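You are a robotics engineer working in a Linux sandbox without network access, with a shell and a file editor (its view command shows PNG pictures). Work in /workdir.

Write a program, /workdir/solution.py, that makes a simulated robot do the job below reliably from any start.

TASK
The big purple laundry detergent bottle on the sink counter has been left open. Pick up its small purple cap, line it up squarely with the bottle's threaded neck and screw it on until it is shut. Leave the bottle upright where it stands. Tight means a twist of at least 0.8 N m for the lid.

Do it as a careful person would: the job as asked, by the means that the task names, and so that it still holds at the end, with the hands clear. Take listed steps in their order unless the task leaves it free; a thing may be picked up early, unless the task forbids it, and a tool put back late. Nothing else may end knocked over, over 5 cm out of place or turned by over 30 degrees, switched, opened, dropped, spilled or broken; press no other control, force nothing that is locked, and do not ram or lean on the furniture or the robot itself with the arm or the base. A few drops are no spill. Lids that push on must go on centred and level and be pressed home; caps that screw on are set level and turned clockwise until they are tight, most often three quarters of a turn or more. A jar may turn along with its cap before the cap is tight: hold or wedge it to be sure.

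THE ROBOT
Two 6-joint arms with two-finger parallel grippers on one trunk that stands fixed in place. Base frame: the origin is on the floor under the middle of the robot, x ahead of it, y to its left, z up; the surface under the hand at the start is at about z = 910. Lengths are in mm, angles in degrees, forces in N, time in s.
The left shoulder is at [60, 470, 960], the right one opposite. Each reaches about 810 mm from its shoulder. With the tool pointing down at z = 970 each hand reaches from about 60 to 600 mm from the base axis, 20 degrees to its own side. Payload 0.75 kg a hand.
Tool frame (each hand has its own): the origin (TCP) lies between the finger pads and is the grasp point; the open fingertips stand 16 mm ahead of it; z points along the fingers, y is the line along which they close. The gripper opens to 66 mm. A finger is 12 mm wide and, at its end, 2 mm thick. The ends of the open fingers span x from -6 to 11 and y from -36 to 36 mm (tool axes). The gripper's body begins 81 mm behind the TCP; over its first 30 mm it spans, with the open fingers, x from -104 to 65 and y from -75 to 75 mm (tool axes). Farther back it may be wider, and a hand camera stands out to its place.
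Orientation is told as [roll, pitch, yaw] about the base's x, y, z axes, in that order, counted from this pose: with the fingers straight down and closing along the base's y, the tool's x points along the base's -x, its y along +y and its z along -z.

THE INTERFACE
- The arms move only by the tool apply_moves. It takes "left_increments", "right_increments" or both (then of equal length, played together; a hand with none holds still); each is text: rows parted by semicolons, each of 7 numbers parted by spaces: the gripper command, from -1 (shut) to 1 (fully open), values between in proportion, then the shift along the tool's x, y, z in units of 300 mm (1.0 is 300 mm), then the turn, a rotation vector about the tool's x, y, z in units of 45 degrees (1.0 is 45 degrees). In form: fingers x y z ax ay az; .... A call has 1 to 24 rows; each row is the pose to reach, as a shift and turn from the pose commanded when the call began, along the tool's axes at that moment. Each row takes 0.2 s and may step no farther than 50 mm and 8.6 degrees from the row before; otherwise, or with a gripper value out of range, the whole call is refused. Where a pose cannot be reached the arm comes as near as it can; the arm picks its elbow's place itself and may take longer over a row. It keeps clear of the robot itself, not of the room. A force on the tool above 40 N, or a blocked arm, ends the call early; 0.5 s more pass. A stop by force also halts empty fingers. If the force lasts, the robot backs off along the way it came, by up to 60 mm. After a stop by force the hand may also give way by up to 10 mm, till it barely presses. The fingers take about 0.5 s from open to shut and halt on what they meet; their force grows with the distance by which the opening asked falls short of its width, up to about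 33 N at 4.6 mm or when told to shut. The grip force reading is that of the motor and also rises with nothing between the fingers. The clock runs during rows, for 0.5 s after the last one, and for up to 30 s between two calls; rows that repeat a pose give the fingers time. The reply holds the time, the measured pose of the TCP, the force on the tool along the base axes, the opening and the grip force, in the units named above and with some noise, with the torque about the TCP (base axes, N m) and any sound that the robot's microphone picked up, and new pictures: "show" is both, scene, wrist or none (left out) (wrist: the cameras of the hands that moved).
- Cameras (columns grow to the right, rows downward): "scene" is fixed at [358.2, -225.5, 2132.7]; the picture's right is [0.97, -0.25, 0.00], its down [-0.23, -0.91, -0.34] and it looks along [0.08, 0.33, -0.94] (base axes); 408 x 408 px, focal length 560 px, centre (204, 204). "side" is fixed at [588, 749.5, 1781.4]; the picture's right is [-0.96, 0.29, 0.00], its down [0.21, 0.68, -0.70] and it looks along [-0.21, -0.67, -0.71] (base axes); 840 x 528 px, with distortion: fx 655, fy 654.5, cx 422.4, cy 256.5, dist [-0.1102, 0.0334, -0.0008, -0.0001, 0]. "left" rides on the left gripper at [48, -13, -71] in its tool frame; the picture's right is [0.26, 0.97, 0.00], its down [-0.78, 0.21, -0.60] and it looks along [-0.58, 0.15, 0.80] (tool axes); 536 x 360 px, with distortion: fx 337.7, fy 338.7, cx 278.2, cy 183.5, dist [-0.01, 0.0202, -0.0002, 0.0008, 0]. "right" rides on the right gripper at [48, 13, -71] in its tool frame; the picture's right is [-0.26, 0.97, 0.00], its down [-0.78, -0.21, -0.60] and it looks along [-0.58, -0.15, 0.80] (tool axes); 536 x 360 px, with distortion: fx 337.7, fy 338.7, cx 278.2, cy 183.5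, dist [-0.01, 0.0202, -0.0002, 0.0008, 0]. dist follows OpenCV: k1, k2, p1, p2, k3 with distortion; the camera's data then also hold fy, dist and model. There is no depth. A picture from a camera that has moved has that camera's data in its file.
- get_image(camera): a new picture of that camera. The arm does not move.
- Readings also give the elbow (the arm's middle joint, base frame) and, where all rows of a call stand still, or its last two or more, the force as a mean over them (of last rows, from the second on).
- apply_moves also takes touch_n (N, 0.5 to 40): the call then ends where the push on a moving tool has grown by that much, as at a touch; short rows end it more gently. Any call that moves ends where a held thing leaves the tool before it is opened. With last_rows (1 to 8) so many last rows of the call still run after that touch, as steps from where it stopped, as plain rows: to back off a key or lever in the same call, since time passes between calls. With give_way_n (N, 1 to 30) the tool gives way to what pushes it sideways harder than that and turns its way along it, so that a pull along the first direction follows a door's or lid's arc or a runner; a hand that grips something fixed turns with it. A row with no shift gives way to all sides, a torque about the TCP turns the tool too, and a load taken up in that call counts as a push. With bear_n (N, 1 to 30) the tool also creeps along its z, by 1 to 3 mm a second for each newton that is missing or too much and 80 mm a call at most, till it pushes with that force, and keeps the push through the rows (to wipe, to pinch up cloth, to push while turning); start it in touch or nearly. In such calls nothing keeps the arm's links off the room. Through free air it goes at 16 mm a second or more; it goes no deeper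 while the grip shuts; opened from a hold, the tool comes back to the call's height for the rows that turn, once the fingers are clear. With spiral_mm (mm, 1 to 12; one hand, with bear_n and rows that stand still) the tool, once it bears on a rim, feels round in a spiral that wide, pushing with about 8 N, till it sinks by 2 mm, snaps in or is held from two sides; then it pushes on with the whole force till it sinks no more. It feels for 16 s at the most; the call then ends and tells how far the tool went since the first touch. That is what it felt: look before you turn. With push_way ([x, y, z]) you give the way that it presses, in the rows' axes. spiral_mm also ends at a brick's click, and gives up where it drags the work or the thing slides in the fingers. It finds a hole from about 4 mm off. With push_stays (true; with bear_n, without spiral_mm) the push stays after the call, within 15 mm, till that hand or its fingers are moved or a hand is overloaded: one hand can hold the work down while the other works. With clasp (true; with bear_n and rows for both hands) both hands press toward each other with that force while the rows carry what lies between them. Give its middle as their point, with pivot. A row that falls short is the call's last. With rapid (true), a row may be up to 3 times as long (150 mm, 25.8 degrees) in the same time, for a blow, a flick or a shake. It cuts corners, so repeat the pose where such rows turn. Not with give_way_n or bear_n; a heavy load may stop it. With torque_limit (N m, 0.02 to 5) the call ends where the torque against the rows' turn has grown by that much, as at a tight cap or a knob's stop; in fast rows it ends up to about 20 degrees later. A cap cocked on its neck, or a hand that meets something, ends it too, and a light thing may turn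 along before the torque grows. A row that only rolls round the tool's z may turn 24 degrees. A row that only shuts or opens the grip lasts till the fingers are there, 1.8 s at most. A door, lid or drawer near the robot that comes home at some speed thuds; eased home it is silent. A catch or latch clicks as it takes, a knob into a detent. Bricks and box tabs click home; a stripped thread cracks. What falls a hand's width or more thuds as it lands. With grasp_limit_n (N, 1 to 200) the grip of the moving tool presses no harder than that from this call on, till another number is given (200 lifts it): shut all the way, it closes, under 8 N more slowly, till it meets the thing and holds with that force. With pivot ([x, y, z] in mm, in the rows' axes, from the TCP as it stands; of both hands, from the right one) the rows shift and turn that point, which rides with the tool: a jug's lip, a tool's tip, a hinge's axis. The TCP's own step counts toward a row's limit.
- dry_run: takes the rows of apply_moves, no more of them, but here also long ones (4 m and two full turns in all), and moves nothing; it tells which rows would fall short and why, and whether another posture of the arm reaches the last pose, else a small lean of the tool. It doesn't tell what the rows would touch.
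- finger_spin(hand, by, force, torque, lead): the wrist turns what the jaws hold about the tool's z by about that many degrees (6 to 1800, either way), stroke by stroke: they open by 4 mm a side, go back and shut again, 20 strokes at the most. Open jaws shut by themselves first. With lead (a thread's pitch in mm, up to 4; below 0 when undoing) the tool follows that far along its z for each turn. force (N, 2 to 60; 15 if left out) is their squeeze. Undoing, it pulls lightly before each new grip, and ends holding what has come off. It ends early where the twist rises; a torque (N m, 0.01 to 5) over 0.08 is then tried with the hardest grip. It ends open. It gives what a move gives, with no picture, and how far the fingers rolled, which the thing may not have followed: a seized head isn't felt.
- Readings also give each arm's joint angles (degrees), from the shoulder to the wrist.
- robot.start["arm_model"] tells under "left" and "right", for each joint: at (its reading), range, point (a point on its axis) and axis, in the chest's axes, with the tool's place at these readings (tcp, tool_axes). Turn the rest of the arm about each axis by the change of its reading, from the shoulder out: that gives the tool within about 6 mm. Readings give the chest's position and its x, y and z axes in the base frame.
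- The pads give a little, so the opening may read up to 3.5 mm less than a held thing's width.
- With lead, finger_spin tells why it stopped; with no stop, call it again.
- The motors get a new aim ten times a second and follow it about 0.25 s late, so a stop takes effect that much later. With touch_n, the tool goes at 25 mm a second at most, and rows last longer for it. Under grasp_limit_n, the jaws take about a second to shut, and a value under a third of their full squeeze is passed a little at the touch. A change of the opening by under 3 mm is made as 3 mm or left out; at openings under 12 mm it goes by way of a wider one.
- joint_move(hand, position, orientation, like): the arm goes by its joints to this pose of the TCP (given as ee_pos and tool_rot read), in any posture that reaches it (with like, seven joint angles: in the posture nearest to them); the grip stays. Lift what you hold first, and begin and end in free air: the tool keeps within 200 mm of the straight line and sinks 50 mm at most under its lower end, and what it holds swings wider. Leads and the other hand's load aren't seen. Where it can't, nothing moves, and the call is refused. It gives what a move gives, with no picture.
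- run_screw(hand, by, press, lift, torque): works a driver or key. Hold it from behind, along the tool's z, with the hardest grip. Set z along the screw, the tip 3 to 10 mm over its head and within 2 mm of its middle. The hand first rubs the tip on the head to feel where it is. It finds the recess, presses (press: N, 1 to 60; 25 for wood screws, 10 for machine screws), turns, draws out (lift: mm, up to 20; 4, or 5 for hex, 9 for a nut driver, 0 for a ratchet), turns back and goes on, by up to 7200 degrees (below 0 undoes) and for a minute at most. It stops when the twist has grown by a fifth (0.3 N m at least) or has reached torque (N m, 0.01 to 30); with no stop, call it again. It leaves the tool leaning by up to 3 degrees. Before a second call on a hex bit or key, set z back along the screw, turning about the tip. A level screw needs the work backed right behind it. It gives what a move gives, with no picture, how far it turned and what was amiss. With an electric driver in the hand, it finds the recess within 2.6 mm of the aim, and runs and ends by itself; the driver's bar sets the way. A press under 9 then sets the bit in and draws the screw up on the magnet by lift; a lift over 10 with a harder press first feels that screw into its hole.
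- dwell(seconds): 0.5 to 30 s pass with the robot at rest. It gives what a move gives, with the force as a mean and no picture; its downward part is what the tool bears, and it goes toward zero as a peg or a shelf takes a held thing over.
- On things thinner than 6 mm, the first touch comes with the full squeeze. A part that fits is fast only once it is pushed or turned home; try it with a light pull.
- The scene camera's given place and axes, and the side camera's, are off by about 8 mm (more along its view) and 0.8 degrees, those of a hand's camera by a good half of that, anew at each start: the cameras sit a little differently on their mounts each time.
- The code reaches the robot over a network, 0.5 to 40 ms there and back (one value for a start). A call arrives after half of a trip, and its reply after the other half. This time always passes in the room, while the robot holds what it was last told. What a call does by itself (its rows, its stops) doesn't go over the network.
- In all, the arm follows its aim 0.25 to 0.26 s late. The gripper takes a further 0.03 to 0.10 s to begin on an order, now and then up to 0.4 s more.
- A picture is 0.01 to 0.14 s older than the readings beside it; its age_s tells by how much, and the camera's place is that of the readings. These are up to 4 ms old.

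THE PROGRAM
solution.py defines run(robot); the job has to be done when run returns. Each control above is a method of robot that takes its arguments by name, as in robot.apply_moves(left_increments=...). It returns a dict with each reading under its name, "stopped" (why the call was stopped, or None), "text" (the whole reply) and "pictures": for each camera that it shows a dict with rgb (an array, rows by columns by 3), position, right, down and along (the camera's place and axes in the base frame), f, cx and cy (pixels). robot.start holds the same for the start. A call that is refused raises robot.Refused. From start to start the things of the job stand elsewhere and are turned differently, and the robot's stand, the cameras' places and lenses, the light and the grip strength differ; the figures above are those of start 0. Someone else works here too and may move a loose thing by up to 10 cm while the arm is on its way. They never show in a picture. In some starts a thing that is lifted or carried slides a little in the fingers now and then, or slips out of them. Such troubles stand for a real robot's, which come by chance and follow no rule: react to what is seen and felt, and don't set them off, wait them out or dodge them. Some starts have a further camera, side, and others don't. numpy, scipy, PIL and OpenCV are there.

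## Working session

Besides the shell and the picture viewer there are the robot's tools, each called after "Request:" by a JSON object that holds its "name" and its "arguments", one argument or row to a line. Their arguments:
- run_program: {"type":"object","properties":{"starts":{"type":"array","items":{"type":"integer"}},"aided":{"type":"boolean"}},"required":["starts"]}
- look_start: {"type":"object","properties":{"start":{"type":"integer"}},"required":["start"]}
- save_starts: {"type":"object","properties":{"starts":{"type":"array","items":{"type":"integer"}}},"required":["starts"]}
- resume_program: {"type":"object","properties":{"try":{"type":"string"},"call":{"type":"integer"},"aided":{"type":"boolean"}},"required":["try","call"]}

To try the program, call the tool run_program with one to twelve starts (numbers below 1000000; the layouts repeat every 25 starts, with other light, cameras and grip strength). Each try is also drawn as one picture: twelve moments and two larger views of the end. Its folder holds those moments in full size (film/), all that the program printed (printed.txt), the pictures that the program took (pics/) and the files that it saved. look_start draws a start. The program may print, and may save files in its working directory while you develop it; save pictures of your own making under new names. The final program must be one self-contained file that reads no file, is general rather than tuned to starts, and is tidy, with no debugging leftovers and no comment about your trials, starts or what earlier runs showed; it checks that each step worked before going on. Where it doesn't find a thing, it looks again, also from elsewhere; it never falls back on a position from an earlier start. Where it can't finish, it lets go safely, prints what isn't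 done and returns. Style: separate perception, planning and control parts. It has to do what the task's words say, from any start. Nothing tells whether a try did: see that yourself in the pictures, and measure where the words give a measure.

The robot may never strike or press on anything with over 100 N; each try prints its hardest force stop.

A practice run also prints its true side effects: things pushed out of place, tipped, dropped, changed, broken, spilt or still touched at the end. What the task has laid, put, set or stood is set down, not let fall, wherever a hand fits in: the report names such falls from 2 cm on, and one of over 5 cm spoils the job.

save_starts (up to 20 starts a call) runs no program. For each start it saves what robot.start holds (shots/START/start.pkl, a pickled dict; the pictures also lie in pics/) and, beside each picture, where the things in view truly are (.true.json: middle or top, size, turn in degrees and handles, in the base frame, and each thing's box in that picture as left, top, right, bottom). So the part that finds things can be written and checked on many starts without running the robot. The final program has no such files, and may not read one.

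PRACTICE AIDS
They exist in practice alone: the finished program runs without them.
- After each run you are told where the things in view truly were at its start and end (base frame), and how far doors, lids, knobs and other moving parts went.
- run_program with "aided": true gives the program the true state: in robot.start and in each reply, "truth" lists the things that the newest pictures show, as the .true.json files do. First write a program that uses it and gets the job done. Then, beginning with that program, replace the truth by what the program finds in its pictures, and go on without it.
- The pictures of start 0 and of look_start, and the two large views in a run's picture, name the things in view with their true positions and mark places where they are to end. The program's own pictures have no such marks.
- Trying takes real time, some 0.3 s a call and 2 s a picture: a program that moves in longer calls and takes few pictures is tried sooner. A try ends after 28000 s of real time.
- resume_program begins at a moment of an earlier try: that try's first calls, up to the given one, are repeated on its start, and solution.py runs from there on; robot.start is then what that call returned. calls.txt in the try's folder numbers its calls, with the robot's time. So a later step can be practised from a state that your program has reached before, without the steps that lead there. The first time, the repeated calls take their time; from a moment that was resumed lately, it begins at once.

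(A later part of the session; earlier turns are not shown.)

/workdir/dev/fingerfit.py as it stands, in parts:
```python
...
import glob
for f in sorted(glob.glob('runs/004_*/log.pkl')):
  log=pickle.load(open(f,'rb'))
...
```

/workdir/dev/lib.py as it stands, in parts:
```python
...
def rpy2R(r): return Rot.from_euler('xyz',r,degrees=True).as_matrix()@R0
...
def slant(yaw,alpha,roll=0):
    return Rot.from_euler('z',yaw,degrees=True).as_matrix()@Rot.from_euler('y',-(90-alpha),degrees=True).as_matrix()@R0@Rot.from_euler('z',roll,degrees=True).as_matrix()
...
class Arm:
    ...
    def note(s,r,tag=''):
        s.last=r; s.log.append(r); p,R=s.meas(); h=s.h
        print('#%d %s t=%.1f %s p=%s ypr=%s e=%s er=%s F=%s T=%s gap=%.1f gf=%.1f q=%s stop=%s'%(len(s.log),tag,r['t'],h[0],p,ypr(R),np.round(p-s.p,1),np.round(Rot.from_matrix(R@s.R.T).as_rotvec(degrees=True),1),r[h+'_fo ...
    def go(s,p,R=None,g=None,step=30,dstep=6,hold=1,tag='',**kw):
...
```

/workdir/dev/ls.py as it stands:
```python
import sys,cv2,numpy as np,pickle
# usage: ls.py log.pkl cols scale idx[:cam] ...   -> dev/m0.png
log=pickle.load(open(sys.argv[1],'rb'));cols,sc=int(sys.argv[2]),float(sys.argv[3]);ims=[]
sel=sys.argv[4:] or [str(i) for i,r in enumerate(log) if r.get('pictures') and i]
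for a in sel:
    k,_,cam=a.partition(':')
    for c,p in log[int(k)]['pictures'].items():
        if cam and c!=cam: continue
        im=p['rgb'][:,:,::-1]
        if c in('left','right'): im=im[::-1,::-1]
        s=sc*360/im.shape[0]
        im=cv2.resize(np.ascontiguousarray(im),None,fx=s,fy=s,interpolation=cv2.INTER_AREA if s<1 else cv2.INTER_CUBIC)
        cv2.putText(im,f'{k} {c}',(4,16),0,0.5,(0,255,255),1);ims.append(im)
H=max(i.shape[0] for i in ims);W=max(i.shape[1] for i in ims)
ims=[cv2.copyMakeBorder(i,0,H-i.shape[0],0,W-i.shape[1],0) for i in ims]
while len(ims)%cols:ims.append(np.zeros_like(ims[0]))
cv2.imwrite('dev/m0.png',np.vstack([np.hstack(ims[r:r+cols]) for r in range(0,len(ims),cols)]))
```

View /workdir/dev/m0.png

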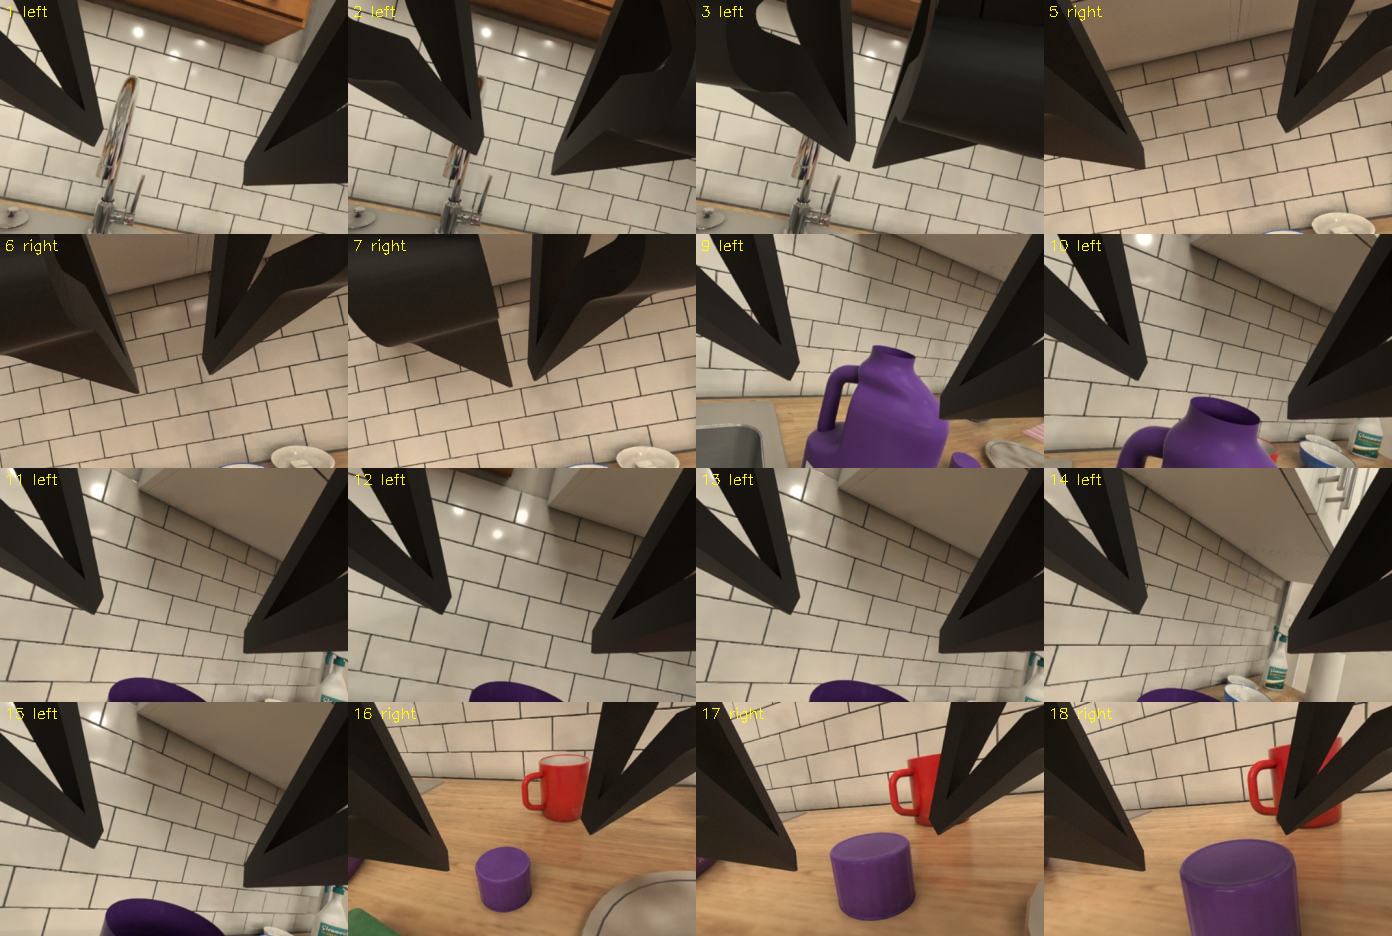

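```bash
cd /workdir; cat >> dev/lib.py <<'E'

class Kin:
    IDX=[0,1,3,4,5,6]
    def __init__(s,start,h):
        m=start['arm_model'][h];I=s.IDX;o=np.array(start['chest position'])
        s.at=np.array(m['at'])[I];s.pt=np.array(m['point'])[I]+o;s.ax=np.array(m['axis'])[I];s.ax/=np.linalg.norm(s.ax,axis=1)[:,None]
        s.tcp=np.array(m['tcp'])+o;s.R=Rot.from_matrix(np.array(m['tool_axes']).T).as_matrix();s.rng=np.array(m['range'])[I]
    def fk(s,q,jac=False):
        R=np.eye(3);t=np.zeros(3);A=[];P=[]
        for a,p,d in zip(s.ax,s.pt,np.radians(q-s.at)):
            A.append(R@a);P.append(R@p+t);Ri=Rot.from_rotvec(a*d).as_matrix();t=t+R@(p-Ri@p);R=R@Ri
        x=R@s.tcp+t
        if not jac:return x,R@s.R
        A=np.array(A);return x,R@s.R,np.vstack([np.cross(A,x-np.array(P)).T*np.pi/180,A.T])
    def ik(s,p,R,q):
        q=np.array(q,float)
        for i in range(30):
            x,Rx,J=s.fk(q,True);e=np.r_[p-x,Rot.from_matrix(R@Rx.T).as_rotvec(degrees=True)]
            if abs(e).max()<1e-3:break
            d=np.linalg.solve(J.T@J+1e-4*np.eye(6),J.T@e);q+=d*min(1,15/abs(d).max())
        return q
def Q(r,h): return np.array(r[h+'_joint angles'])[Kin.IDX]
import cv2
def Kmat(p): return np.array([[p['f'],0,p['cx']],[0,p.get('fy',p['f']),p['cy']],[0,0,1]])
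def unproj(p,uv):
    n=cv2.undistortPoints(np.asarray(uv,float).reshape(-1,1,2),Kmat(p),p.get('dist'))[:,0];return np.c_[n,np.ones(len(n))]
def camC(p): return Rot.from_matrix(np.array([p['right'],p['down'],p['along']])).as_matrix()
def manhattan(p):
    g=cv2.cvtColor(p['rgb'],cv2.COLOR_RGB2GRAY)
    L=cv2.createLineSegmentDetector().detect(g)[0].reshape(-1,2,2)
    ln=np.linalg.norm(L[:,0]-L[:,1],axis=1);L=L[ln>14];ln=ln[ln>14]
    a=unproj(p,L[:,0])@camC(p);b=unproj(p,L[:,1])@camC(p)
    a/=np.linalg.norm(a,axis=1)[:,None];b/=np.linalg.norm(b,axis=1)[:,None]
    n=np.cross(a,b);n/=np.linalg.norm(n,axis=1)[:,None];mid=(a+b)/2
    E=Rot.identity()
    for sc in (6,4,3,2,1.5,1,1,.7,.7,.7):
        N=E.apply(n);M=E.apply(mid);lev=np.sqrt(np.clip(1-M**2,.05,1));r=np.degrees(N/lev);k=abs(r).argmin(1);i=np.arange(len(k));r=r[i,k]
        w=np.minimum(ln,60)**1.5/300/(1+(r/sc)**2)**2
        J=np.cross(N,np.eye(3)[k])/lev[i,k][:,None]
        H=J.T@(J*w[:,None])+np.eye(3)*.01
        E=Rot.from_rotvec(-np.linalg.solve(H,J.T@(w*r)+.01*E.as_rotvec(degrees=True)),degrees=True)*E
    return E,np.sqrt(np.diag(np.linalg.inv(H)))*.4,np.bincount(k,w,3)
E
cat > dev/t2.py <<'E'
import sys,re,glob;sys.path.insert(0,'dev')
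from lib import *
np.set_printoptions(precision=2,suppress=True,linewidth=200)
for run in sys.argv[1:]:
    log=pickle.load(open(run+'/log.pkl','rb'));txt=[l for l in open(run+'/printed.txt') if l[0]=='#']
    K={h:Kin(log[0],h) for h in('left','right')}
    print(run)
    for k,(r,l) in enumerate(zip(log[1:],txt),1):
        h='left' if ' l p=' in l else 'right'
        e=np.array(re.search(r' e=\[(.*?)\]',l)[1].split(),float);er=np.array(re.search(r' er=\[(.*?)\]',l)[1].split(),float)
        p=np.array(r[h+'_ee_pos']);R=rpy2R(r[h+'_tool_rot']);q=Q(r,h)
        qc=K[h].ik(p-e,Rot.from_rotvec(-er,degrees=True).as_matrix()@R,q)
        s=f'{k:2d} {h[0]} q{np.round(q).astype(int)} q-qc{q-qc} '
        if r['pictures']:
            pic=r['pictures'][h];E,sd,w=manhattan(pic)
            x,Rf=K[h].fk(q)
            s+=f'cam{Rf.T@(pic["position"]-x)} true-read(tool){R.T@E.as_rotvec(degrees=True)} sd{sd.max():.2f}'
        print(s)
E
python3 dev/t2.py runs/004_start5 runs/004_start9
```

```text
runs/004_start5
 1 l q[  8 -30 101   6  55  -8] q-qc[-0.25  0.87 -0.5  -0.03  0.69 -0.18] cam[ 47.87 -12.59 -72.01] true-read(tool)[ 1.45  1.3  -2.2 ] sd0.16
 2 l q[  9 -30 101   6  54  -8] q-qc[-0.1   0.75 -0.36  0.08  0.44 -0.08] cam[ 48.07 -12.52 -71.73] true-read(tool)[ 1.44  1.31 -2.18] sd0.15
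 3 l q[  9 -30 102   6  54  -7] q-qc[ 0.05  0.65 -0.26 -0.43  0.43  0.14] cam[ 47.94 -12.69 -71.84] true-read(tool)[ 1.45  1.26 -2.15] sd0.20
 4 l q[  9 -30 102   6  54  -7] q-qc[-0.02  0.63 -0.12 -0.28  0.19  0.06] 
 5 r q[  9 -30 102   6  54  -7] q-qc[ 0.32  0.72 -0.22 -0.95  0.38  0.79] cam[ 48.47  12.54 -69.86] true-read(tool)[ 1.81 -1.82  0.33] sd0.18
 6 r q[  9 -30 102   7  54  -8] q-qc[ 0.11  0.73 -0.13  0.07  0.41  0.  ] cam[ 47.8   12.2  -70.18] true-read(tool)[ 1.82 -1.88  0.32] sd0.15
 7 r q[  9 -30 102   6  54  -7] q-qc[ 0.41  0.62 -0.12 -0.82  0.41  0.69] cam[ 48.1   12.22 -69.49] true-read(tool)[ 1.68 -1.82  0.27] sd0.17
 8 r q[  9 -30 102   5  54  -7] q-qc[ 0.57  0.65 -0.07 -1.16  0.37  0.83] 
 9 l q[ 39 -18  94  -1  59   0] q-qc[ 0.14 -0.11  0.27 -0.65  0.18  0.24] cam[ 48.16 -12.72 -71.3 ] true-read(tool)[ 1.52  1.52 -2.06] sd0.14
10 l q[39 -4 82 -1 47  0] q-qc[ 0.3  -0.16  0.44 -0.52  0.66  0.07] cam[ 48.2  -12.88 -71.58] true-read(tool)[ 0.93  1.71 -2.56] sd0.11
11 l q[39  6 72 -1 43  0] q-qc[ 0.35  0.06  0.21 -0.97  0.67  0.54] cam[ 48.   -12.75 -71.48] true-read(tool)[ 0.94  1.61 -2.4 ] sd0.13
12 l q[ 48   9  68 -32  52  37] q-qc[ 0.28  0.08  0.37 -0.51  0.17  0.38] cam[ 47.83 -12.56 -71.62] true-read(tool)[ 0.11  2.56 -2.1 ] sd0.18
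13 l q[39  7 71 -2 43  1] q-qc[ 0.14  1.3  -0.68 -1.85  0.3   1.28] cam[ 47.81 -12.86 -71.45] true-read(tool)[ 0.83  1.56 -2.44] sd0.13
14 l q[ 31   9  68  31  52 -36] q-qc[ 0.3   0.09  0.03 -0.77  0.39  0.27] cam[ 47.84 -13.52 -71.38] true-read(tool)[ 1.34  0.16 -2.17] sd0.08
15 l q[40  7 71  0 43  0] q-qc[ 0.53  1.78 -0.54 -0.53  0.64  0.26] cam[ 47.87 -12.72 -71.8 ] true-read(tool)[ 1.    1.46 -2.36] sd0.14
16 r q[35  3 92 -1 60  1] q-qc[ 0.19 -0.31  0.77 -0.83 -0.13  0.79] cam[ 47.52  12.07 -69.91] true-read(tool)[ 2.03 -1.86  0.63] sd0.17
17 r q[ 35   7 106  -1  27   0] q-qc[ 0.19 -0.23 -0.52 -0.8   0.74  0.5 ] cam[ 47.7   12.09 -70.09] true-read(tool)[ 1.29 -2.18  0.21] sd0.19
18 r q[35 16 95 -1 30  1] q-qc[ 0.28 -0.23  0.61 -0.97  0.23  0.77] cam[ 48.27  11.8  -69.8 ] true-read(tool)[ 1.25 -2.1   0.1 ] sd0.16
runs/004_start9
 1 l q[  9 -30 102   6  54  -7] q-qc[ 0.33  0.88 -0.29 -0.86  0.52  0.66] cam[ 47.53 -12.42 -70.64] true-read(tool)[ 2.65  0.77 -3.47] sd0.17
 2 l q[  9 -30 102   6  54  -8] q-qc[ 0.06  0.85 -0.14 -0.03  0.35 -0.05] cam[ 47.44 -12.81 -71.25] true-read(tool)[ 3.5   0.38 -2.87] sd0.16
 3 l q[  9 -30 102   6  54  -8] q-qc[ 0.02  0.77 -0.07 -0.13  0.2  -0.18] cam[ 47.57 -12.83 -70.38] true-read(tool)[ 2.78  0.78 -3.39] sd0.20
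 4 l q[  9 -30 102   6  54  -8] q-qc[ 0.02  0.77  0.03 -0.13  0.2  -0.18] 
 5 r q[  8 -30 101   6  54  -8] q-qc[-0.36  0.66 -0.4  -0.1   0.55 -0.32] cam[ 49.35  13.39 -70.7 ] true-read(tool)[-0.8  -1.36 -1.  ] sd0.19
 6 r q[  8 -30 102   6  54  -8] q-qc[-0.25  0.55  0.01 -0.01  0.03 -0.35] cam[ 49.21  13.12 -70.96] true-read(tool)[-0.83 -1.38 -1.03] sd0.16
 7 r q[  8 -30 102   6  54  -8] q-qc[-0.25  0.55  0.01 -0.01  0.03 -0.35] cam[ 49.27  13.14 -71.04] true-read(tool)[-0.47 -1.32 -0.84] sd0.14
 8 r q[  8 -30 102   6  54  -8] q-qc[-0.25  0.55  0.01 -0.01  0.03 -0.35] 
 9 l q[34 -6 83 -1 59  1] q-qc[ 0.64 -0.51  0.61 -1.23  0.02  1.07] cam[ 47.16 -12.36 -70.72] true-read(tool)[ 2.76  1.14 -3.24] sd0.10
10 l q[34 10 65 -1 51  0] q-qc[ 0.44 -0.04  0.04 -0.81  0.65  0.33] cam[ 47.53 -12.33 -70.69] true-read(tool)[ 2.38  1.2  -3.53] sd0.09
11 l q[34 21 50 -1 50  0] q-qc[ 0.25  0.28 -0.37 -0.68  0.79  0.24] cam[ 47.28 -13.19 -70.41] true-read(tool)[ 2.37  1.28 -3.44] sd0.15
12 l q[ 41  25  43 -28  58  30] q-qc[ 0.12  0.22 -0.14 -0.15  0.35 -0.28] cam[ 47.57 -12.41 -70.61] true-read(tool)[ 1.79  2.84 -3.19] sd0.18
13 l q[34 23 50 -1 50  0] q-qc[ 0.42  2.45 -0.59 -0.76  0.61  0.2 ] cam[ 47.64 -12.35 -70.6 ] true-read(tool)[ 2.24  1.13 -3.47] sd0.13
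14 l q[ 27  25  44  27  58 -30] q-qc[ 0.44 -0.09  0.58 -0.7  -0.36  0.15] cam[ 47.4  -12.6  -70.77] true-read(tool)[ 2.73 -0.86 -2.83] sd0.11
15 l q[34 23 50  0 49  0] q-qc[ 0.23  2.03  0.05 -0.07  0.15 -0.08] cam[ 47.75 -12.31 -70.27] true-read(tool)[ 2.42  1.16 -3.54] sd0.13
16 r q[43 16 75 -1 64  0] q-qc[ 0.22 -0.01  0.46 -0.92 -0.18  0.46] cam[ 49.09  13.88 -70.1 ] true-read(tool)[-1.36 -1.68 -1.44] sd0.33
17 r q[42 18 90 -1 32  0] q-qc[ 0.01 -0.17 -0.6  -0.66  0.7   0.35] cam[ 49.06  13.63 -70.33] true-read(tool)[-0.22 -1.08  0.09] sd0.15
18 r q[42 28 76 -1 37  0] q-qc[ 0.   -0.32  0.58 -0.7   0.14  0.46] cam[ 49.2   13.63 -70.12] true-read(tool)[-0.33 -1.16 -0.13] sd0.17
```

```bash
cd /workdir
cat > dev/fingerfit2.py <<'E'
import pickle,numpy as np,cv2,sys,glob
sys.path.insert(0,'dev')
from lib import *
from scipy.ndimage import map_coordinates
np.set_printoptions(precision=2,suppress=True,linewidth=200)
def proj(p,X): return cv2.projectPoints(X.reshape(-1,3),np.zeros(3),np.zeros(3),Kmat(p),p['dist'])[0][:,0]
def mount(h):
    s=1 if h=='left' else -1
    al=np.array([-0.577,0.1525*s,0.8024]);al/=np.linalg.norm(al);ri=np.array([0.256*s,0.9667,0]);ri-=al*(ri@al);ri/=np.linalg.norm(ri)
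    return np.array([48,-13*s,-71.]),np.array([ri,np.cross(al,ri),al])
def edges(m,sg,gap):
    y=gap/2;a=np.array([m[0],sg*y,m[1]]);b=np.array([m[2],sg*y,m[3]])
    return [(a,b,np.linspace(.3,.7,6)),(np.array([m[0]+m[7],sg*(y+1),m[1]]),np.array([m[4],sg*(y+m[5]),-14]),np.linspace(.1,1,14)),(b,np.array([m[6],sg*y,-14]),np.linspace(.1,1,14))]
def pts(m,h,gap):
    P=[];T=[];I=[]
    for sg in(-1,1):
        near=(sg==-1)==(h=='left')
        for a,b,t in edges(m[:8] if near else m[8:],sg,gap):
            P.append(a+t[:,None]*(b-a));T.append(np.tile((b-a)/np.linalg.norm(b-a),(len(t),1)));I.append(np.tile([3,sg*gap/2,0],(len(t),1)))
    return np.vstack(P),np.vstack(T),np.vstack(I)
def cam(h,c):
    t,C=mount(h);return t+c[:3],C@Rot.from_rotvec(c[3:],degrees=True).as_matrix().T
def pix(m,c,h,p,gap):
    t,C=cam(h,c);P,T,I=pts(m,h,gap);u=proj(p,(P-t)@C.T);d=proj(p,(P+T*.1-t)@C.T)-u;n=np.c_[d[:,1],-d[:,0]];n/=np.linalg.norm(n,axis=1)[:,None]
    n*=np.sign(((u-proj(p,(I-t)@C.T))*n).sum(1))[:,None];return u,n
def samp(g,Q): return map_coordinates(g,[Q[...,1],Q[...,0]],order=1,mode='nearest')
def find(g,u,n,rng):
    s=np.arange(-rng,rng+.01,.25);v=samp(g,u[:,None]+s[None,:,None]*n[:,None]);gr=v[:,4:]-v[:,:-4];w=np.clip(gr-0.6*gr.max(1,keepdims=True),0,None)+1e-9
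    q=u+((w*s[2:-2]).sum(1)/w.sum(1))[:,None]*n;return q,(gr.max(1)>8)&(q>3).all(1)&(q<[532,356]).all(1)
m=np.array([6,16,-6,16,15,9,-9,0.]*2);m0=m.copy();D=[]
for f in sorted(glob.glob('runs/004_*/log.pkl')):
  log=pickle.load(open(f,'rb'))
  for h,ks in(('left',(1,2,11,12)),('right',(5,6))):
    V=[(log[k]['pictures'][h],log[k][h+'_finger_gap'],cv2.GaussianBlur(log[k]['pictures'][h]['rgb'].max(2).astype(np.float32),(0,0),1)) for k in ks]
    D.append([h,np.zeros(6),V])
for h,c,V in D:
    p,gap,g=V[0];best=-1e9;gg=np.minimum(cv2.GaussianBlur(g,(0,0),2),130)
    for d in np.mgrid[-8:9:2,-8:9:2,-8:9:2].reshape(3,-1).T:
        u,n=pix(m,np.r_[d,0,0,0],h,p,gap);sc=(samp(gg,u+5*n)-samp(gg,u-5*n)).mean()
        if sc>best:best=sc;c[:3]=d
sig=np.array([2.8]*3+[.3]*3)
for it,rng in enumerate((14,10,8,6,4,4,4,4,4,4)):
    N=16+6*len(D);H=np.zeros((N,N));b=np.zeros(N);allr=[]
    for k,(h,c,V) in enumerate(D):
        ix=np.r_[0:16,16+6*k:22+6*k];x=np.r_[m,c]
        for p,gap,g in V:
            u,n=pix(m,c,h,p,gap);q,ok=find(g,u,n,rng);r=((u-q)*n).sum(1)
            J=np.array([((pix((x+e)[:16],(x+e)[16:],h,p,gap)[0]-u)*n).sum(1)/1e-3 for e in np.eye(22)*1e-3]).T
            w=ok/(1+(r/(rng/5))**2)/1.;H[np.ix_(ix,ix)]+=J.T@(J*w[:,None]);b[ix]+=J.T@(w*r);allr.append(np.where(ok,r,np.nan))
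        j=ix[16:];H[j,j]+=1/sig**2;b[j]+=c/sig**2
    H[range(16),range(16)]+=1/25;b[:16]+=(m-m0)/25
    d=-np.linalg.solve(H,b);m+=d[:16]
    for k,x in enumerate(D):x[1]+=d[16+6*k:22+6*k]
print(m.reshape(2,8));c=np.array([x[1] for x in D]);print(c.mean(0),c.std(0));A=np.array(allr);print(np.nanmedian(abs(A)),np.nanpercentile(abs(A),90));print(np.nanmedian(A,0));print(c)
E
python3 dev/fingerfit2.py
```

```text
[[ 7.13 16.78 -2.81 16.58 13.42 14.73 -5.91  0.33]
 [ 6.87 16.06 -2.32 16.12 13.81 14.04 -8.45  0.83]]
[-0.15  1.35 -0.08 -0.11 -0.   -0.02] [3.47 2.24 3.93 0.22 0.19 0.23]
0.1608698467904067 1.3099150321851474
[-0.03 -0.02  0.   -0.   -0.04 -0.06 -0.01  0.06  0.02  0.    0.01  0.02 -0.03  0.    0.    0.02 -0.05  0.02 -0.    0.04 -0.   -0.03  0.02  0.02  0.01  0.04  0.07  0.13  0.14  0.34  0.2   0.18  0.06
 -0.09 -0.07 -0.12 -0.14 -0.11 -0.11 -0.1   0.04  0.04 -0.01  0.01  0.03  0.02  0.04  0.03  0.03  0.04  0.04  0.03  0.03  0.04 -0.13  0.    0.04  0.1   0.06  0.07  0.04  0.13  0.1   0.19  0.15  0.18
  0.18  0.18]
[[ 2.11  2.33  2.23 -0.19 -0.01  0.29]
 [-3.22  3.64  3.98 -0.33 -0.2  -0.12]
 [ 6.5   0.7  -3.66  0.18  0.07 -0.21]
 [ 1.5   2.37 -3.33 -0.12  0.05 -0.1 ]
 [ 1.05  0.73 -3.01  0.33  0.09 -0.04]
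 [ 2.87 -2.34 -3.24 -0.05  0.03  0.19]
 [-2.19  3.68 10.74 -0.12  0.01 -0.02]
 [-4.42 -2.41  3.63  0.01 -0.4   0.11]
 [ 3.86  0.83 -5.05  0.19  0.1  -0.09]
 [-1.16 -2.54  4.81 -0.    0.02 -0.12]
 [-4.71  5.33  1.81 -0.56 -0.07 -0.2 ]
 [-0.35 -1.35  3.8   0.12  0.16 -0.48]
 [-0.27  3.29 -1.69 -0.34  0.04 -0.26]
 [-8.37 -0.06  1.63 -0.18 -0.29  0.28]
 [-3.93  1.84 -1.6   0.01  0.41 -0.37]
 [ 3.42  2.21 -1.87 -0.29 -0.15  0.51]
 [ 3.4  -0.61 -3.6   0.08  0.24  0.08]
 [ 0.9   3.25 -4.54 -0.34  0.11  0.1 ]
 [ 0.64  3.51 -1.75 -0.28  0.12  0.07]
 [-0.68  2.66 -0.95 -0.2  -0.37 -0.08]]
```

```bash
cd /workdir; cat > solution.py <<'E'
import sys,os
sys.path.insert(0,'/workdir/dev')
from lib import *
def run(robot):
    sys.stdout=open('out.txt','w')
    np.set_printoptions(precision=2,suppress=True,linewidth=200)
    log=[robot.start];L=Arm(robot,'left',log);K=Kin(robot.start,'left')
    L.go([400,400,1230],slant(-15,35))
    L.go([650,300,1280],slant(-15,30))
    q0=K.ik(L.p,L.R,Q(L.last,'left'))
    rec=[]
    def to(q,tag,hold=0):
        p,R=K.fk(q);r=L.go(p,R,hold=hold);rec.append((tag,q.copy(),Q(r,'left'),r['t'],r['left_force'],r['left_ee_pos']))
    for i in range(4):
        r=robot.dwell(seconds=2);rec.append(('dwell',q0,Q(r,'left'),r['t'],r['left_force'],r['left_ee_pos']))
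    for i in range(4): to(q0,'same')
    for j in (1,2,0,3,4):
        for d in list(np.arange(1,7))+list(np.arange(5,-7,-1))+list(np.arange(-5,1)):
            q=q0.copy();q[j]+=d*.4;to(q,f'j{j}')
    pickle.dump((q0,rec),open('rec.pkl','wb'))
    sys.stdout.flush()
E
```

```text
(no output)
```

Request:
{"name": "run_program", "arguments": {
  "starts": [12]
}}

```text
start 12: the program ran to its end; ended at 109 s after 130 calls; force stops 0; side effects: none; picture: runs/005_start12/film.png
truly, at the start (base frame, mm): laundry detergent middle [528.0, 143.0, 1051.0], turned 109.0 degrees; dish cloth middle [480.0, -590.0, 911.0], its own corners [[659.0, -717.0, 911.0], [610.0, -421.0, 911.0], [309.0, -465.0, 911.0], [361.0, -764.0, 911.0]], 100% lying open; dinner plate middle [460.0, -200.0, 920.0], turned 90.0 degrees; kitchen roll middle [600.0, -710.0, 1026.0], turned 90.0 degrees
truly, at the end (base frame, mm): laundry detergent middle [528.0, 143.0, 1051.0], turned 109.0 degrees; candles drawer middle [796.0, 365.0, 1500.0], slid to 0.0 (shut 0.0, open 95.0); tap spout middle [739.0, 595.0, 1182.0], turned to 0.0 degrees (shut 0.0, open 60.0); dish cloth middle [480.0, -590.0, 911.0], its own corners [[659.0, -717.0, 911.0], [610.0, -421.0, 911.0], [309.0, -465.0, 911.0], [361.0, -764.0, 911.0]], 100% lying open; ginger drawer middle [796.0, 365.0, 1592.0], slid to 0.0 (shut 0.0, open 95.0); dinner plate middle [460.0, -200.0, 920.0], turned 90.0 degrees; kitchen roll middle [600.0, -710.0, 1026.0], turned 90.0 degrees; tap lever middle [817.0, 535.0, 982.0], turned to 0.0 degrees (shut 0.0, open 40.0)
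truly, parts that move: tap spout turns from 0 (shut) to 60 (open) degrees: 0 at the start, 0 to 0 on the way, 0 at the end; candles drawer slides from 0 (shut) to 95 (open) mm: 0 at the start, 0 to 0 on the way, 0 at the end; ginger drawer slides from 0 (shut) to 95 (open) mm: 0 at the start, 0 to 0 on the way, 0 at the end; tap lever turns from 0 (shut) to 40 (open) degrees: 0 at the start, 0 to 0 on the way, 0 at the end
```

```bash
cd /workdir; python3 - <<'E'
import pickle,numpy as np,glob
np.set_printoptions(precision=1,suppress=True,linewidth=200)
q0,rec=pickle.load(open(sorted(glob.glob('runs/*/rec.pkl'))[-1],'rb'))
print(q0)
for t,q,m,tt,F,p in rec[:8]: print(t,tt,m-q0,F,p)
for j in (1,2,0,3,4):
    R=[r for r in rec if r[0]==f'j{j}']
    print('j',j);print(' cmd ',np.array([r[1][j]-q0[j] for r in R]));print(' meas',np.array([r[2][j]-q0[j] for r in R]))
    if j==1:
        for k in (0,2,3,4): print('  oth',k,np.array([r[2][k]-q0[k] for r in R]))
        print('  Fz',np.array([r[4][2] for r in R]))
E
```

```text
[16.5 34.4 12.8 -1.3 72.8  1.1]
dwell 7.9 [-0.3 -1.2  1.9 -0.1 -0.4 -0.1] [-7.8, 2.0, -4.1] [646.1, 304.3, 1278.3]
dwell 10.4 [-0.3 -1.1  1.8 -0.1 -0.4 -0.1] [-6.7, 2.2, -2.4] [646.1, 304.1, 1278.4]
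dwell 12.9 [-0.3 -1.1  1.8 -0.1 -0.3 -0.1] [-4.9, 1.8, -1.3] [646.1, 303.8, 1278.4]
dwell 15.5 [-0.2 -1.1  1.7 -0.1 -0.3 -0.1] [-5.5, 1.7, -0.1] [646.1, 303.9, 1278.6]
same 16.2 [-0.2 -2.4  8.5 -0.1 -3.6  0.1] [23.5, -5.8, 12.8] [654.9, 300.5, 1254.9]
same 16.9 [-0.2 -2.8  9.  -0.1 -3.9  0.1] [23.5, -6.0, 14.1] [653.9, 300.7, 1256.2]
same 17.6 [-0.2 -2.8  9.1 -0.1 -3.9  0.1] [23.8, -6.5, 13.7] [653.8, 300.6, 1256.2]
same 18.3 [-0.2 -2.8  9.1 -0.1 -3.9  0.1] [22.1, -6.7, 13.4] [653.8, 300.6, 1256.3]
j 1
 cmd  [ 0.4  0.8  1.2  1.6  2.   2.4  2.   1.6  1.2  0.8  0.4  0.  -0.4 -0.8 -1.2 -1.6 -2.  -2.4 -2.  -1.6 -1.2 -0.8 -0.4  0. ]
 meas [-2.9 -2.2 -2.1 -2.1 -2.1 -2.1 -0.8 -0.8 -0.8 -1.6 -1.6 -2.4 -3.1 -3.2 -3.4 -3.7 -4.2 -4.3 -4.8 -4.9 -4.9 -4.9 -4.9 -4.9]
  oth 0 [-0.2 -0.1  0.   0.   0.   0.   0.   0.   0.   0.1  0.1  0.1  0.1  0.1  0.1  0.1  0.1  0.1  0.1  0.1  0.1  0.   0.   0. ]
  oth 2 [ 8.4  5.8  6.6  7.7  9.7  9.8  5.6  6.3  6.2  8.6  7.9  8.7  9.4  7.8  7.2  7.9  5.6  7.1  8.5  8.9  9.   9.  10.8 10.7]
  oth 3 [-0.1 -0.2 -0.4 -0.5 -0.1 -0.3 -0.3 -0.3 -0.4 -0.5 -0.3 -0.1 -0.1 -0.1 -0.1  0.   0.   0.  -0.2 -0.2 -0.2 -0.2 -0.2 -0.2]
  oth 4 [-3.7 -2.3 -2.7 -3.4 -4.4 -4.6 -2.1 -2.5 -2.4 -3.7 -3.3 -3.6 -4.  -3.3 -2.7 -3.3 -2.  -2.6 -3.6 -3.9 -4.  -3.9 -4.9 -4.7]
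  Fz [ -0.4 -11.7   7.5  -9.1  -7.9 -10.2 -11.   -9.9  -9.4   1.7  -8.1   8.    5.4  11.9  -8.8   1.7  -6.9  12.7  -8.7 -10.6   6.1  10.6  13.3 -13.4]
j 2
 cmd  [ 0.4  0.8  1.2  1.6  2.   2.4  2.   1.6  1.2  0.8  0.4  0.  -0.4 -0.8 -1.2 -1.6 -2.  -2.4 -2.  -1.6 -1.2 -0.8 -0.4  0. ]
 meas [ 9.9 11.2 10.8 11.6 11.3  9.6  9.4  8.9  8.5  7.1  7.7  6.5  4.2  5.9  6.9  4.7  3.6  7.4  8.9  7.8  8.9  6.1  7.1  6.8]
j 0
 cmd  [ 0.4  0.8  1.2  1.6  2.   2.4  2.   1.6  1.2  0.8  0.4  0.  -0.4 -0.8 -1.2 -1.6 -2.  -2.4 -2.  -1.6 -1.2 -0.8 -0.4  0. ]
 meas [ 0.3  0.9  1.4  1.7  2.1  2.5  2.3  1.9  1.5  1.2  0.6  0.2 -0.1 -0.6 -1.  -1.6 -1.9 -2.2 -2.  -1.6 -1.2 -0.8 -0.5 -0.1]
j 3
 cmd  [ 0.4  0.8  1.2  1.6  2.   2.4  2.   1.6  1.2  0.8  0.4  0.  -0.4 -0.8 -1.2 -1.6 -2.  -2.4 -2.  -1.6 -1.2 -0.8 -0.4  0. ]
 meas [ 0.1  0.4  0.8  1.1  1.6  2.1  1.9  1.   1.   0.9  0.5 -0.2 -0.2 -0.9 -1.6 -1.5 -2.2 -2.2 -2.4 -2.1 -1.5 -1.4 -0.7 -0.7]
j 4
 cmd  [ 0.4  0.8  1.2  1.6  2.   2.4  2.   1.6  1.2  0.8  0.4  0.  -0.4 -0.8 -1.2 -1.6 -2.  -2.4 -2.  -1.6 -1.2 -0.8 -0.4  0. ]
 meas [-1.6 -2.5 -2.8 -0.5 -1.9 -1.8 -1.8 -0.2 -1.2 -1.7 -3.3 -3.9 -3.1 -4.  -3.8 -4.4 -5.2 -5.7 -6.4 -5.8 -4.6 -3.9 -3.9 -2.4]
```

```bash
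cd /workdir; sed -i 's/\[650,300,1280\]/[640,300,1230]/' solution.py; cat > dev/t3.py <<'E'
import pickle,numpy as np,glob
np.set_printoptions(precision=1,suppress=True,linewidth=200)
q0,rec=pickle.load(open(sorted(glob.glob('runs/*/rec.pkl'))[-1],'rb'))
print(q0)
for t,q,m,tt,F,p in rec[:8]: print(t,tt,m-q0,F,p)
for j in (1,2,0,3,4):
    R=[r for r in rec if r[0]==f'j{j}']
    if j==1:print(' cmd ',np.array([r[1][j]-q0[j] for r in R]))
    print(j,'meas',np.array([r[2][j]-q0[j] for r in R]))
    if j in(1,2):
        for k in (3-j,4): print(' oth',k,np.array([r[2][k]-q0[k] for r in R]))
        print('  Fz',np.array([int(r[4][2]) for r in R]))
E
```

```text
(no output)
```

Request:
{"name": "run_program", "arguments": {
  "starts": [12],
  "aided": true
}}

```text
start 12: the program ran to its end; ended at 106 s after 130 calls; force stops 0; side effects: none; picture: runs/006_start12/film.png
truly, at the start (base frame, mm): laundry detergent middle [528.0, 143.0, 1051.0], turned 109.0 degrees; dish cloth middle [480.0, -590.0, 911.0], its own corners [[659.0, -717.0, 911.0], [610.0, -421.0, 911.0], [309.0, -465.0, 911.0], [361.0, -764.0, 911.0]], 100% lying open; dinner plate middle [460.0, -200.0, 920.0], turned 90.0 degrees; kitchen roll middle [600.0, -710.0, 1026.0], turned 90.0 degrees
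truly, at the end (base frame, mm): laundry detergent middle [528.0, 143.0, 1051.0], turned 109.0 degrees; tap spout middle [739.0, 595.0, 1182.0], turned to 0.0 degrees (shut 0.0, open 60.0); candles drawer middle [796.0, 365.0, 1500.0], slid to 0.0 (shut 0.0, open 95.0); dish cloth middle [480.0, -590.0, 911.0], its own corners [[659.0, -717.0, 911.0], [610.0, -421.0, 911.0], [309.0, -465.0, 911.0], [361.0, -764.0, 911.0]], 100% lying open; tap lever middle [817.0, 535.0, 982.0], turned to 0.0 degrees (shut 0.0, open 40.0); dinner plate middle [460.0, -200.0, 920.0], turned 90.0 degrees; kitchen roll middle [600.0, -710.0, 1026.0], turned 90.0 degrees; ginger drawer middle [796.0, 365.0, 1592.0], slid to 0.0 (shut 0.0, open 95.0); mug middle [708.0, -16.0, 958.0], turned 130.0 degrees; lid middle [520.0, 0.0, 930.0], turned 90.0 degrees; sponge middle [400.0, 70.0, 926.0]
truly, parts that move: tap spout turns from 0 (shut) to 60 (open) degrees: 0 at the start, 0 to 0 on the way, 0 at the end; candles drawer slides from 0 (shut) to 95 (open) mm: 0 at the start, 0 to 0 on the way, 0 at the end; tap lever turns from 0 (shut) to 40 (open) degrees: 0 at the start, 0 to 0 on the way, 0 at the end; ginger drawer slides from 0 (shut) to 95 (open) mm: 0 at the start, 0 to 0 on the way, 0 at the end
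```

```bash
cd /workdir; python3 dev/t3.py
```

```text
[16.9 18.1 51.8 -2.1 50.2  2.2]
dwell 7.8 [-0.2 -0.6  1.1  0.  -0.3 -0. ] [-18.0, 5.5, -12.7] [638.2, 302.4, 1228.6]
dwell 10.3 [-0.2 -0.6  1.   0.  -0.3 -0. ] [-14.3, 4.8, -8.8] [638.3, 302.2, 1229.0]
dwell 12.8 [-0.2 -0.6  0.9  0.  -0.3 -0. ] [-11.3, 3.9, -6.6] [638.4, 302.1, 1229.1]
dwell 15.4 [-0.2 -0.5  0.9  0.  -0.2 -0. ] [-11.3, 3.9, -5.4] [638.5, 301.9, 1229.0]
same 16.1 [-0.2 -0.5  0.9  0.  -0.2 -0. ] [-10.1, 3.0, -4.5] [638.5, 301.9, 1229.0]
same 16.8 [-0.2 -0.5  0.8  0.  -0.2 -0. ] [-8.9, 2.7, -5.1] [638.5, 301.8, 1229.0]
same 17.5 [-0.1 -0.5  0.8  0.  -0.2 -0. ] [-8.8, 3.6, -5.3] [638.5, 301.8, 1228.9]
same 18.2 [-0.1 -0.5  0.8  0.  -0.2 -0. ] [-8.1, 1.9, -4.9] [638.6, 301.8, 1228.9]
 cmd  [ 0.4  0.8  1.2  1.6  2.   2.4  2.   1.6  1.2  0.8  0.4  0.  -0.4 -0.8 -1.2 -1.6 -2.  -2.4 -2.  -1.6 -1.2 -0.8 -0.4  0. ]
1 meas [ 0.1  1.   1.1  1.8  2.1  2.1  2.3  2.3  2.4  2.3  2.3  1.9  1.8  1.1  0.8  0.4  0.2 -0.4 -0.7 -0.7 -0.8 -0.8 -0.7 -0.6]
 oth 2 [ 0.6 -0.5 -0.5 -0.4 -0.4 -0.1 -0.4 -0.6 -0.8 -0.6 -0.5  0.2 -0.2 -0.2 -0.2 -0.2 -0.2 -0.3 -0.2 -0.2 -0.1 -0.1 -0.1  0.3]
 oth 4 [-0.   0.7  0.4  0.5  0.5  0.1  0.6  0.6  1.   0.7  0.6 -0.   0.7  0.4  0.5  0.8  0.5  0.7  0.7  0.4  0.2  0.2  0.3 -0. ]
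  Fz [-14 -14   8 -11  -7   8 -13  10   1  11  13  13  -8  10   3   7  -3   8 -10  10  10   0   0   2]
2 meas [ 0.4  0.6  1.1  1.5  1.8  2.   2.   2.   1.2  0.6  0.3 -0.4 -1.  -1.3 -1.5 -2.3 -2.3 -2.6 -2.6 -2.5 -2.  -1.7 -1.4 -0.4]
 oth 1 [-0.4 -0.4 -0.3 -0.2 -0.2 -0.2 -0.2 -0.2 -0.1 -0.1  0.   0.1  0.2  0.3  0.3  0.3  0.3  0.3  0.3  0.3  0.3  0.3  0.3  0.3]
 oth 4 [0.5 0.4 0.6 0.3 0.2 0.5 0.6 0.5 0.8 0.9 0.8 0.9 0.8 0.8 0.8 1.  0.8 0.8 0.5 0.5 0.6 0.7 0.7 0.3]
  Fz [ -4   3  -6   8   0   4   3  -4 -11 -10 -12  -6 -13   0  -3  -4 -13 -10   1   5   8   0   2   9]
0 meas [ 0.5  0.9  1.3  1.7  2.   2.4  2.3  1.9  1.4  1.   0.7  0.2 -0.2 -0.7 -1.1 -1.6 -1.9 -2.3 -2.  -1.6 -1.1 -0.8 -0.4  0. ]
3 meas [ 0.2  0.2  1.   1.3  1.5  1.9  2.1  1.4  1.2  0.6  0.3  0.2 -0.4 -0.5 -1.2 -1.2 -2.3 -2.4 -2.4 -2.4 -1.5 -1.5 -0.5 -0.1]
4 meas [ 0.3  0.4  0.8  1.4  1.7  2.3  2.5  2.5  1.5  1.5  1.   0.8 -0.2 -0.7 -0.7 -1.  -1.6 -2.3 -2.1 -1.6 -1.1 -0.7 -0.7 -0.3]
```

```bash
cd /workdir; python3 - <<'E'
import pickle,cv2,numpy as np
ims=[]
for run,k,h,box in(('004_start12',10,'left',(150,200,410,360)),('004_start8',10,'left',(150,200,410,360)),('004_start12',9,'left',(150,140,410,300)),('004_start3',17,'right',(130,130,390,290))):
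    log=pickle.load(open(f'runs/{run}/log.pkl','rb'));im=log[k]['pictures'][h]['rgb'][::-1,::-1,::-1]
    im=(255*(im/255.)**.7).astype(np.uint8)
    ims.append(cv2.resize(im[box[1]:box[3],box[0]:box[2]],None,fx=2.6,fy=2.6,interpolation=cv2.INTER_CUBIC))
cv2.imwrite('dev/m0.png',np.vstack([np.hstack(ims[:2]),np.hstack(ims[2:])]))
E
```

```text
(no output)
```

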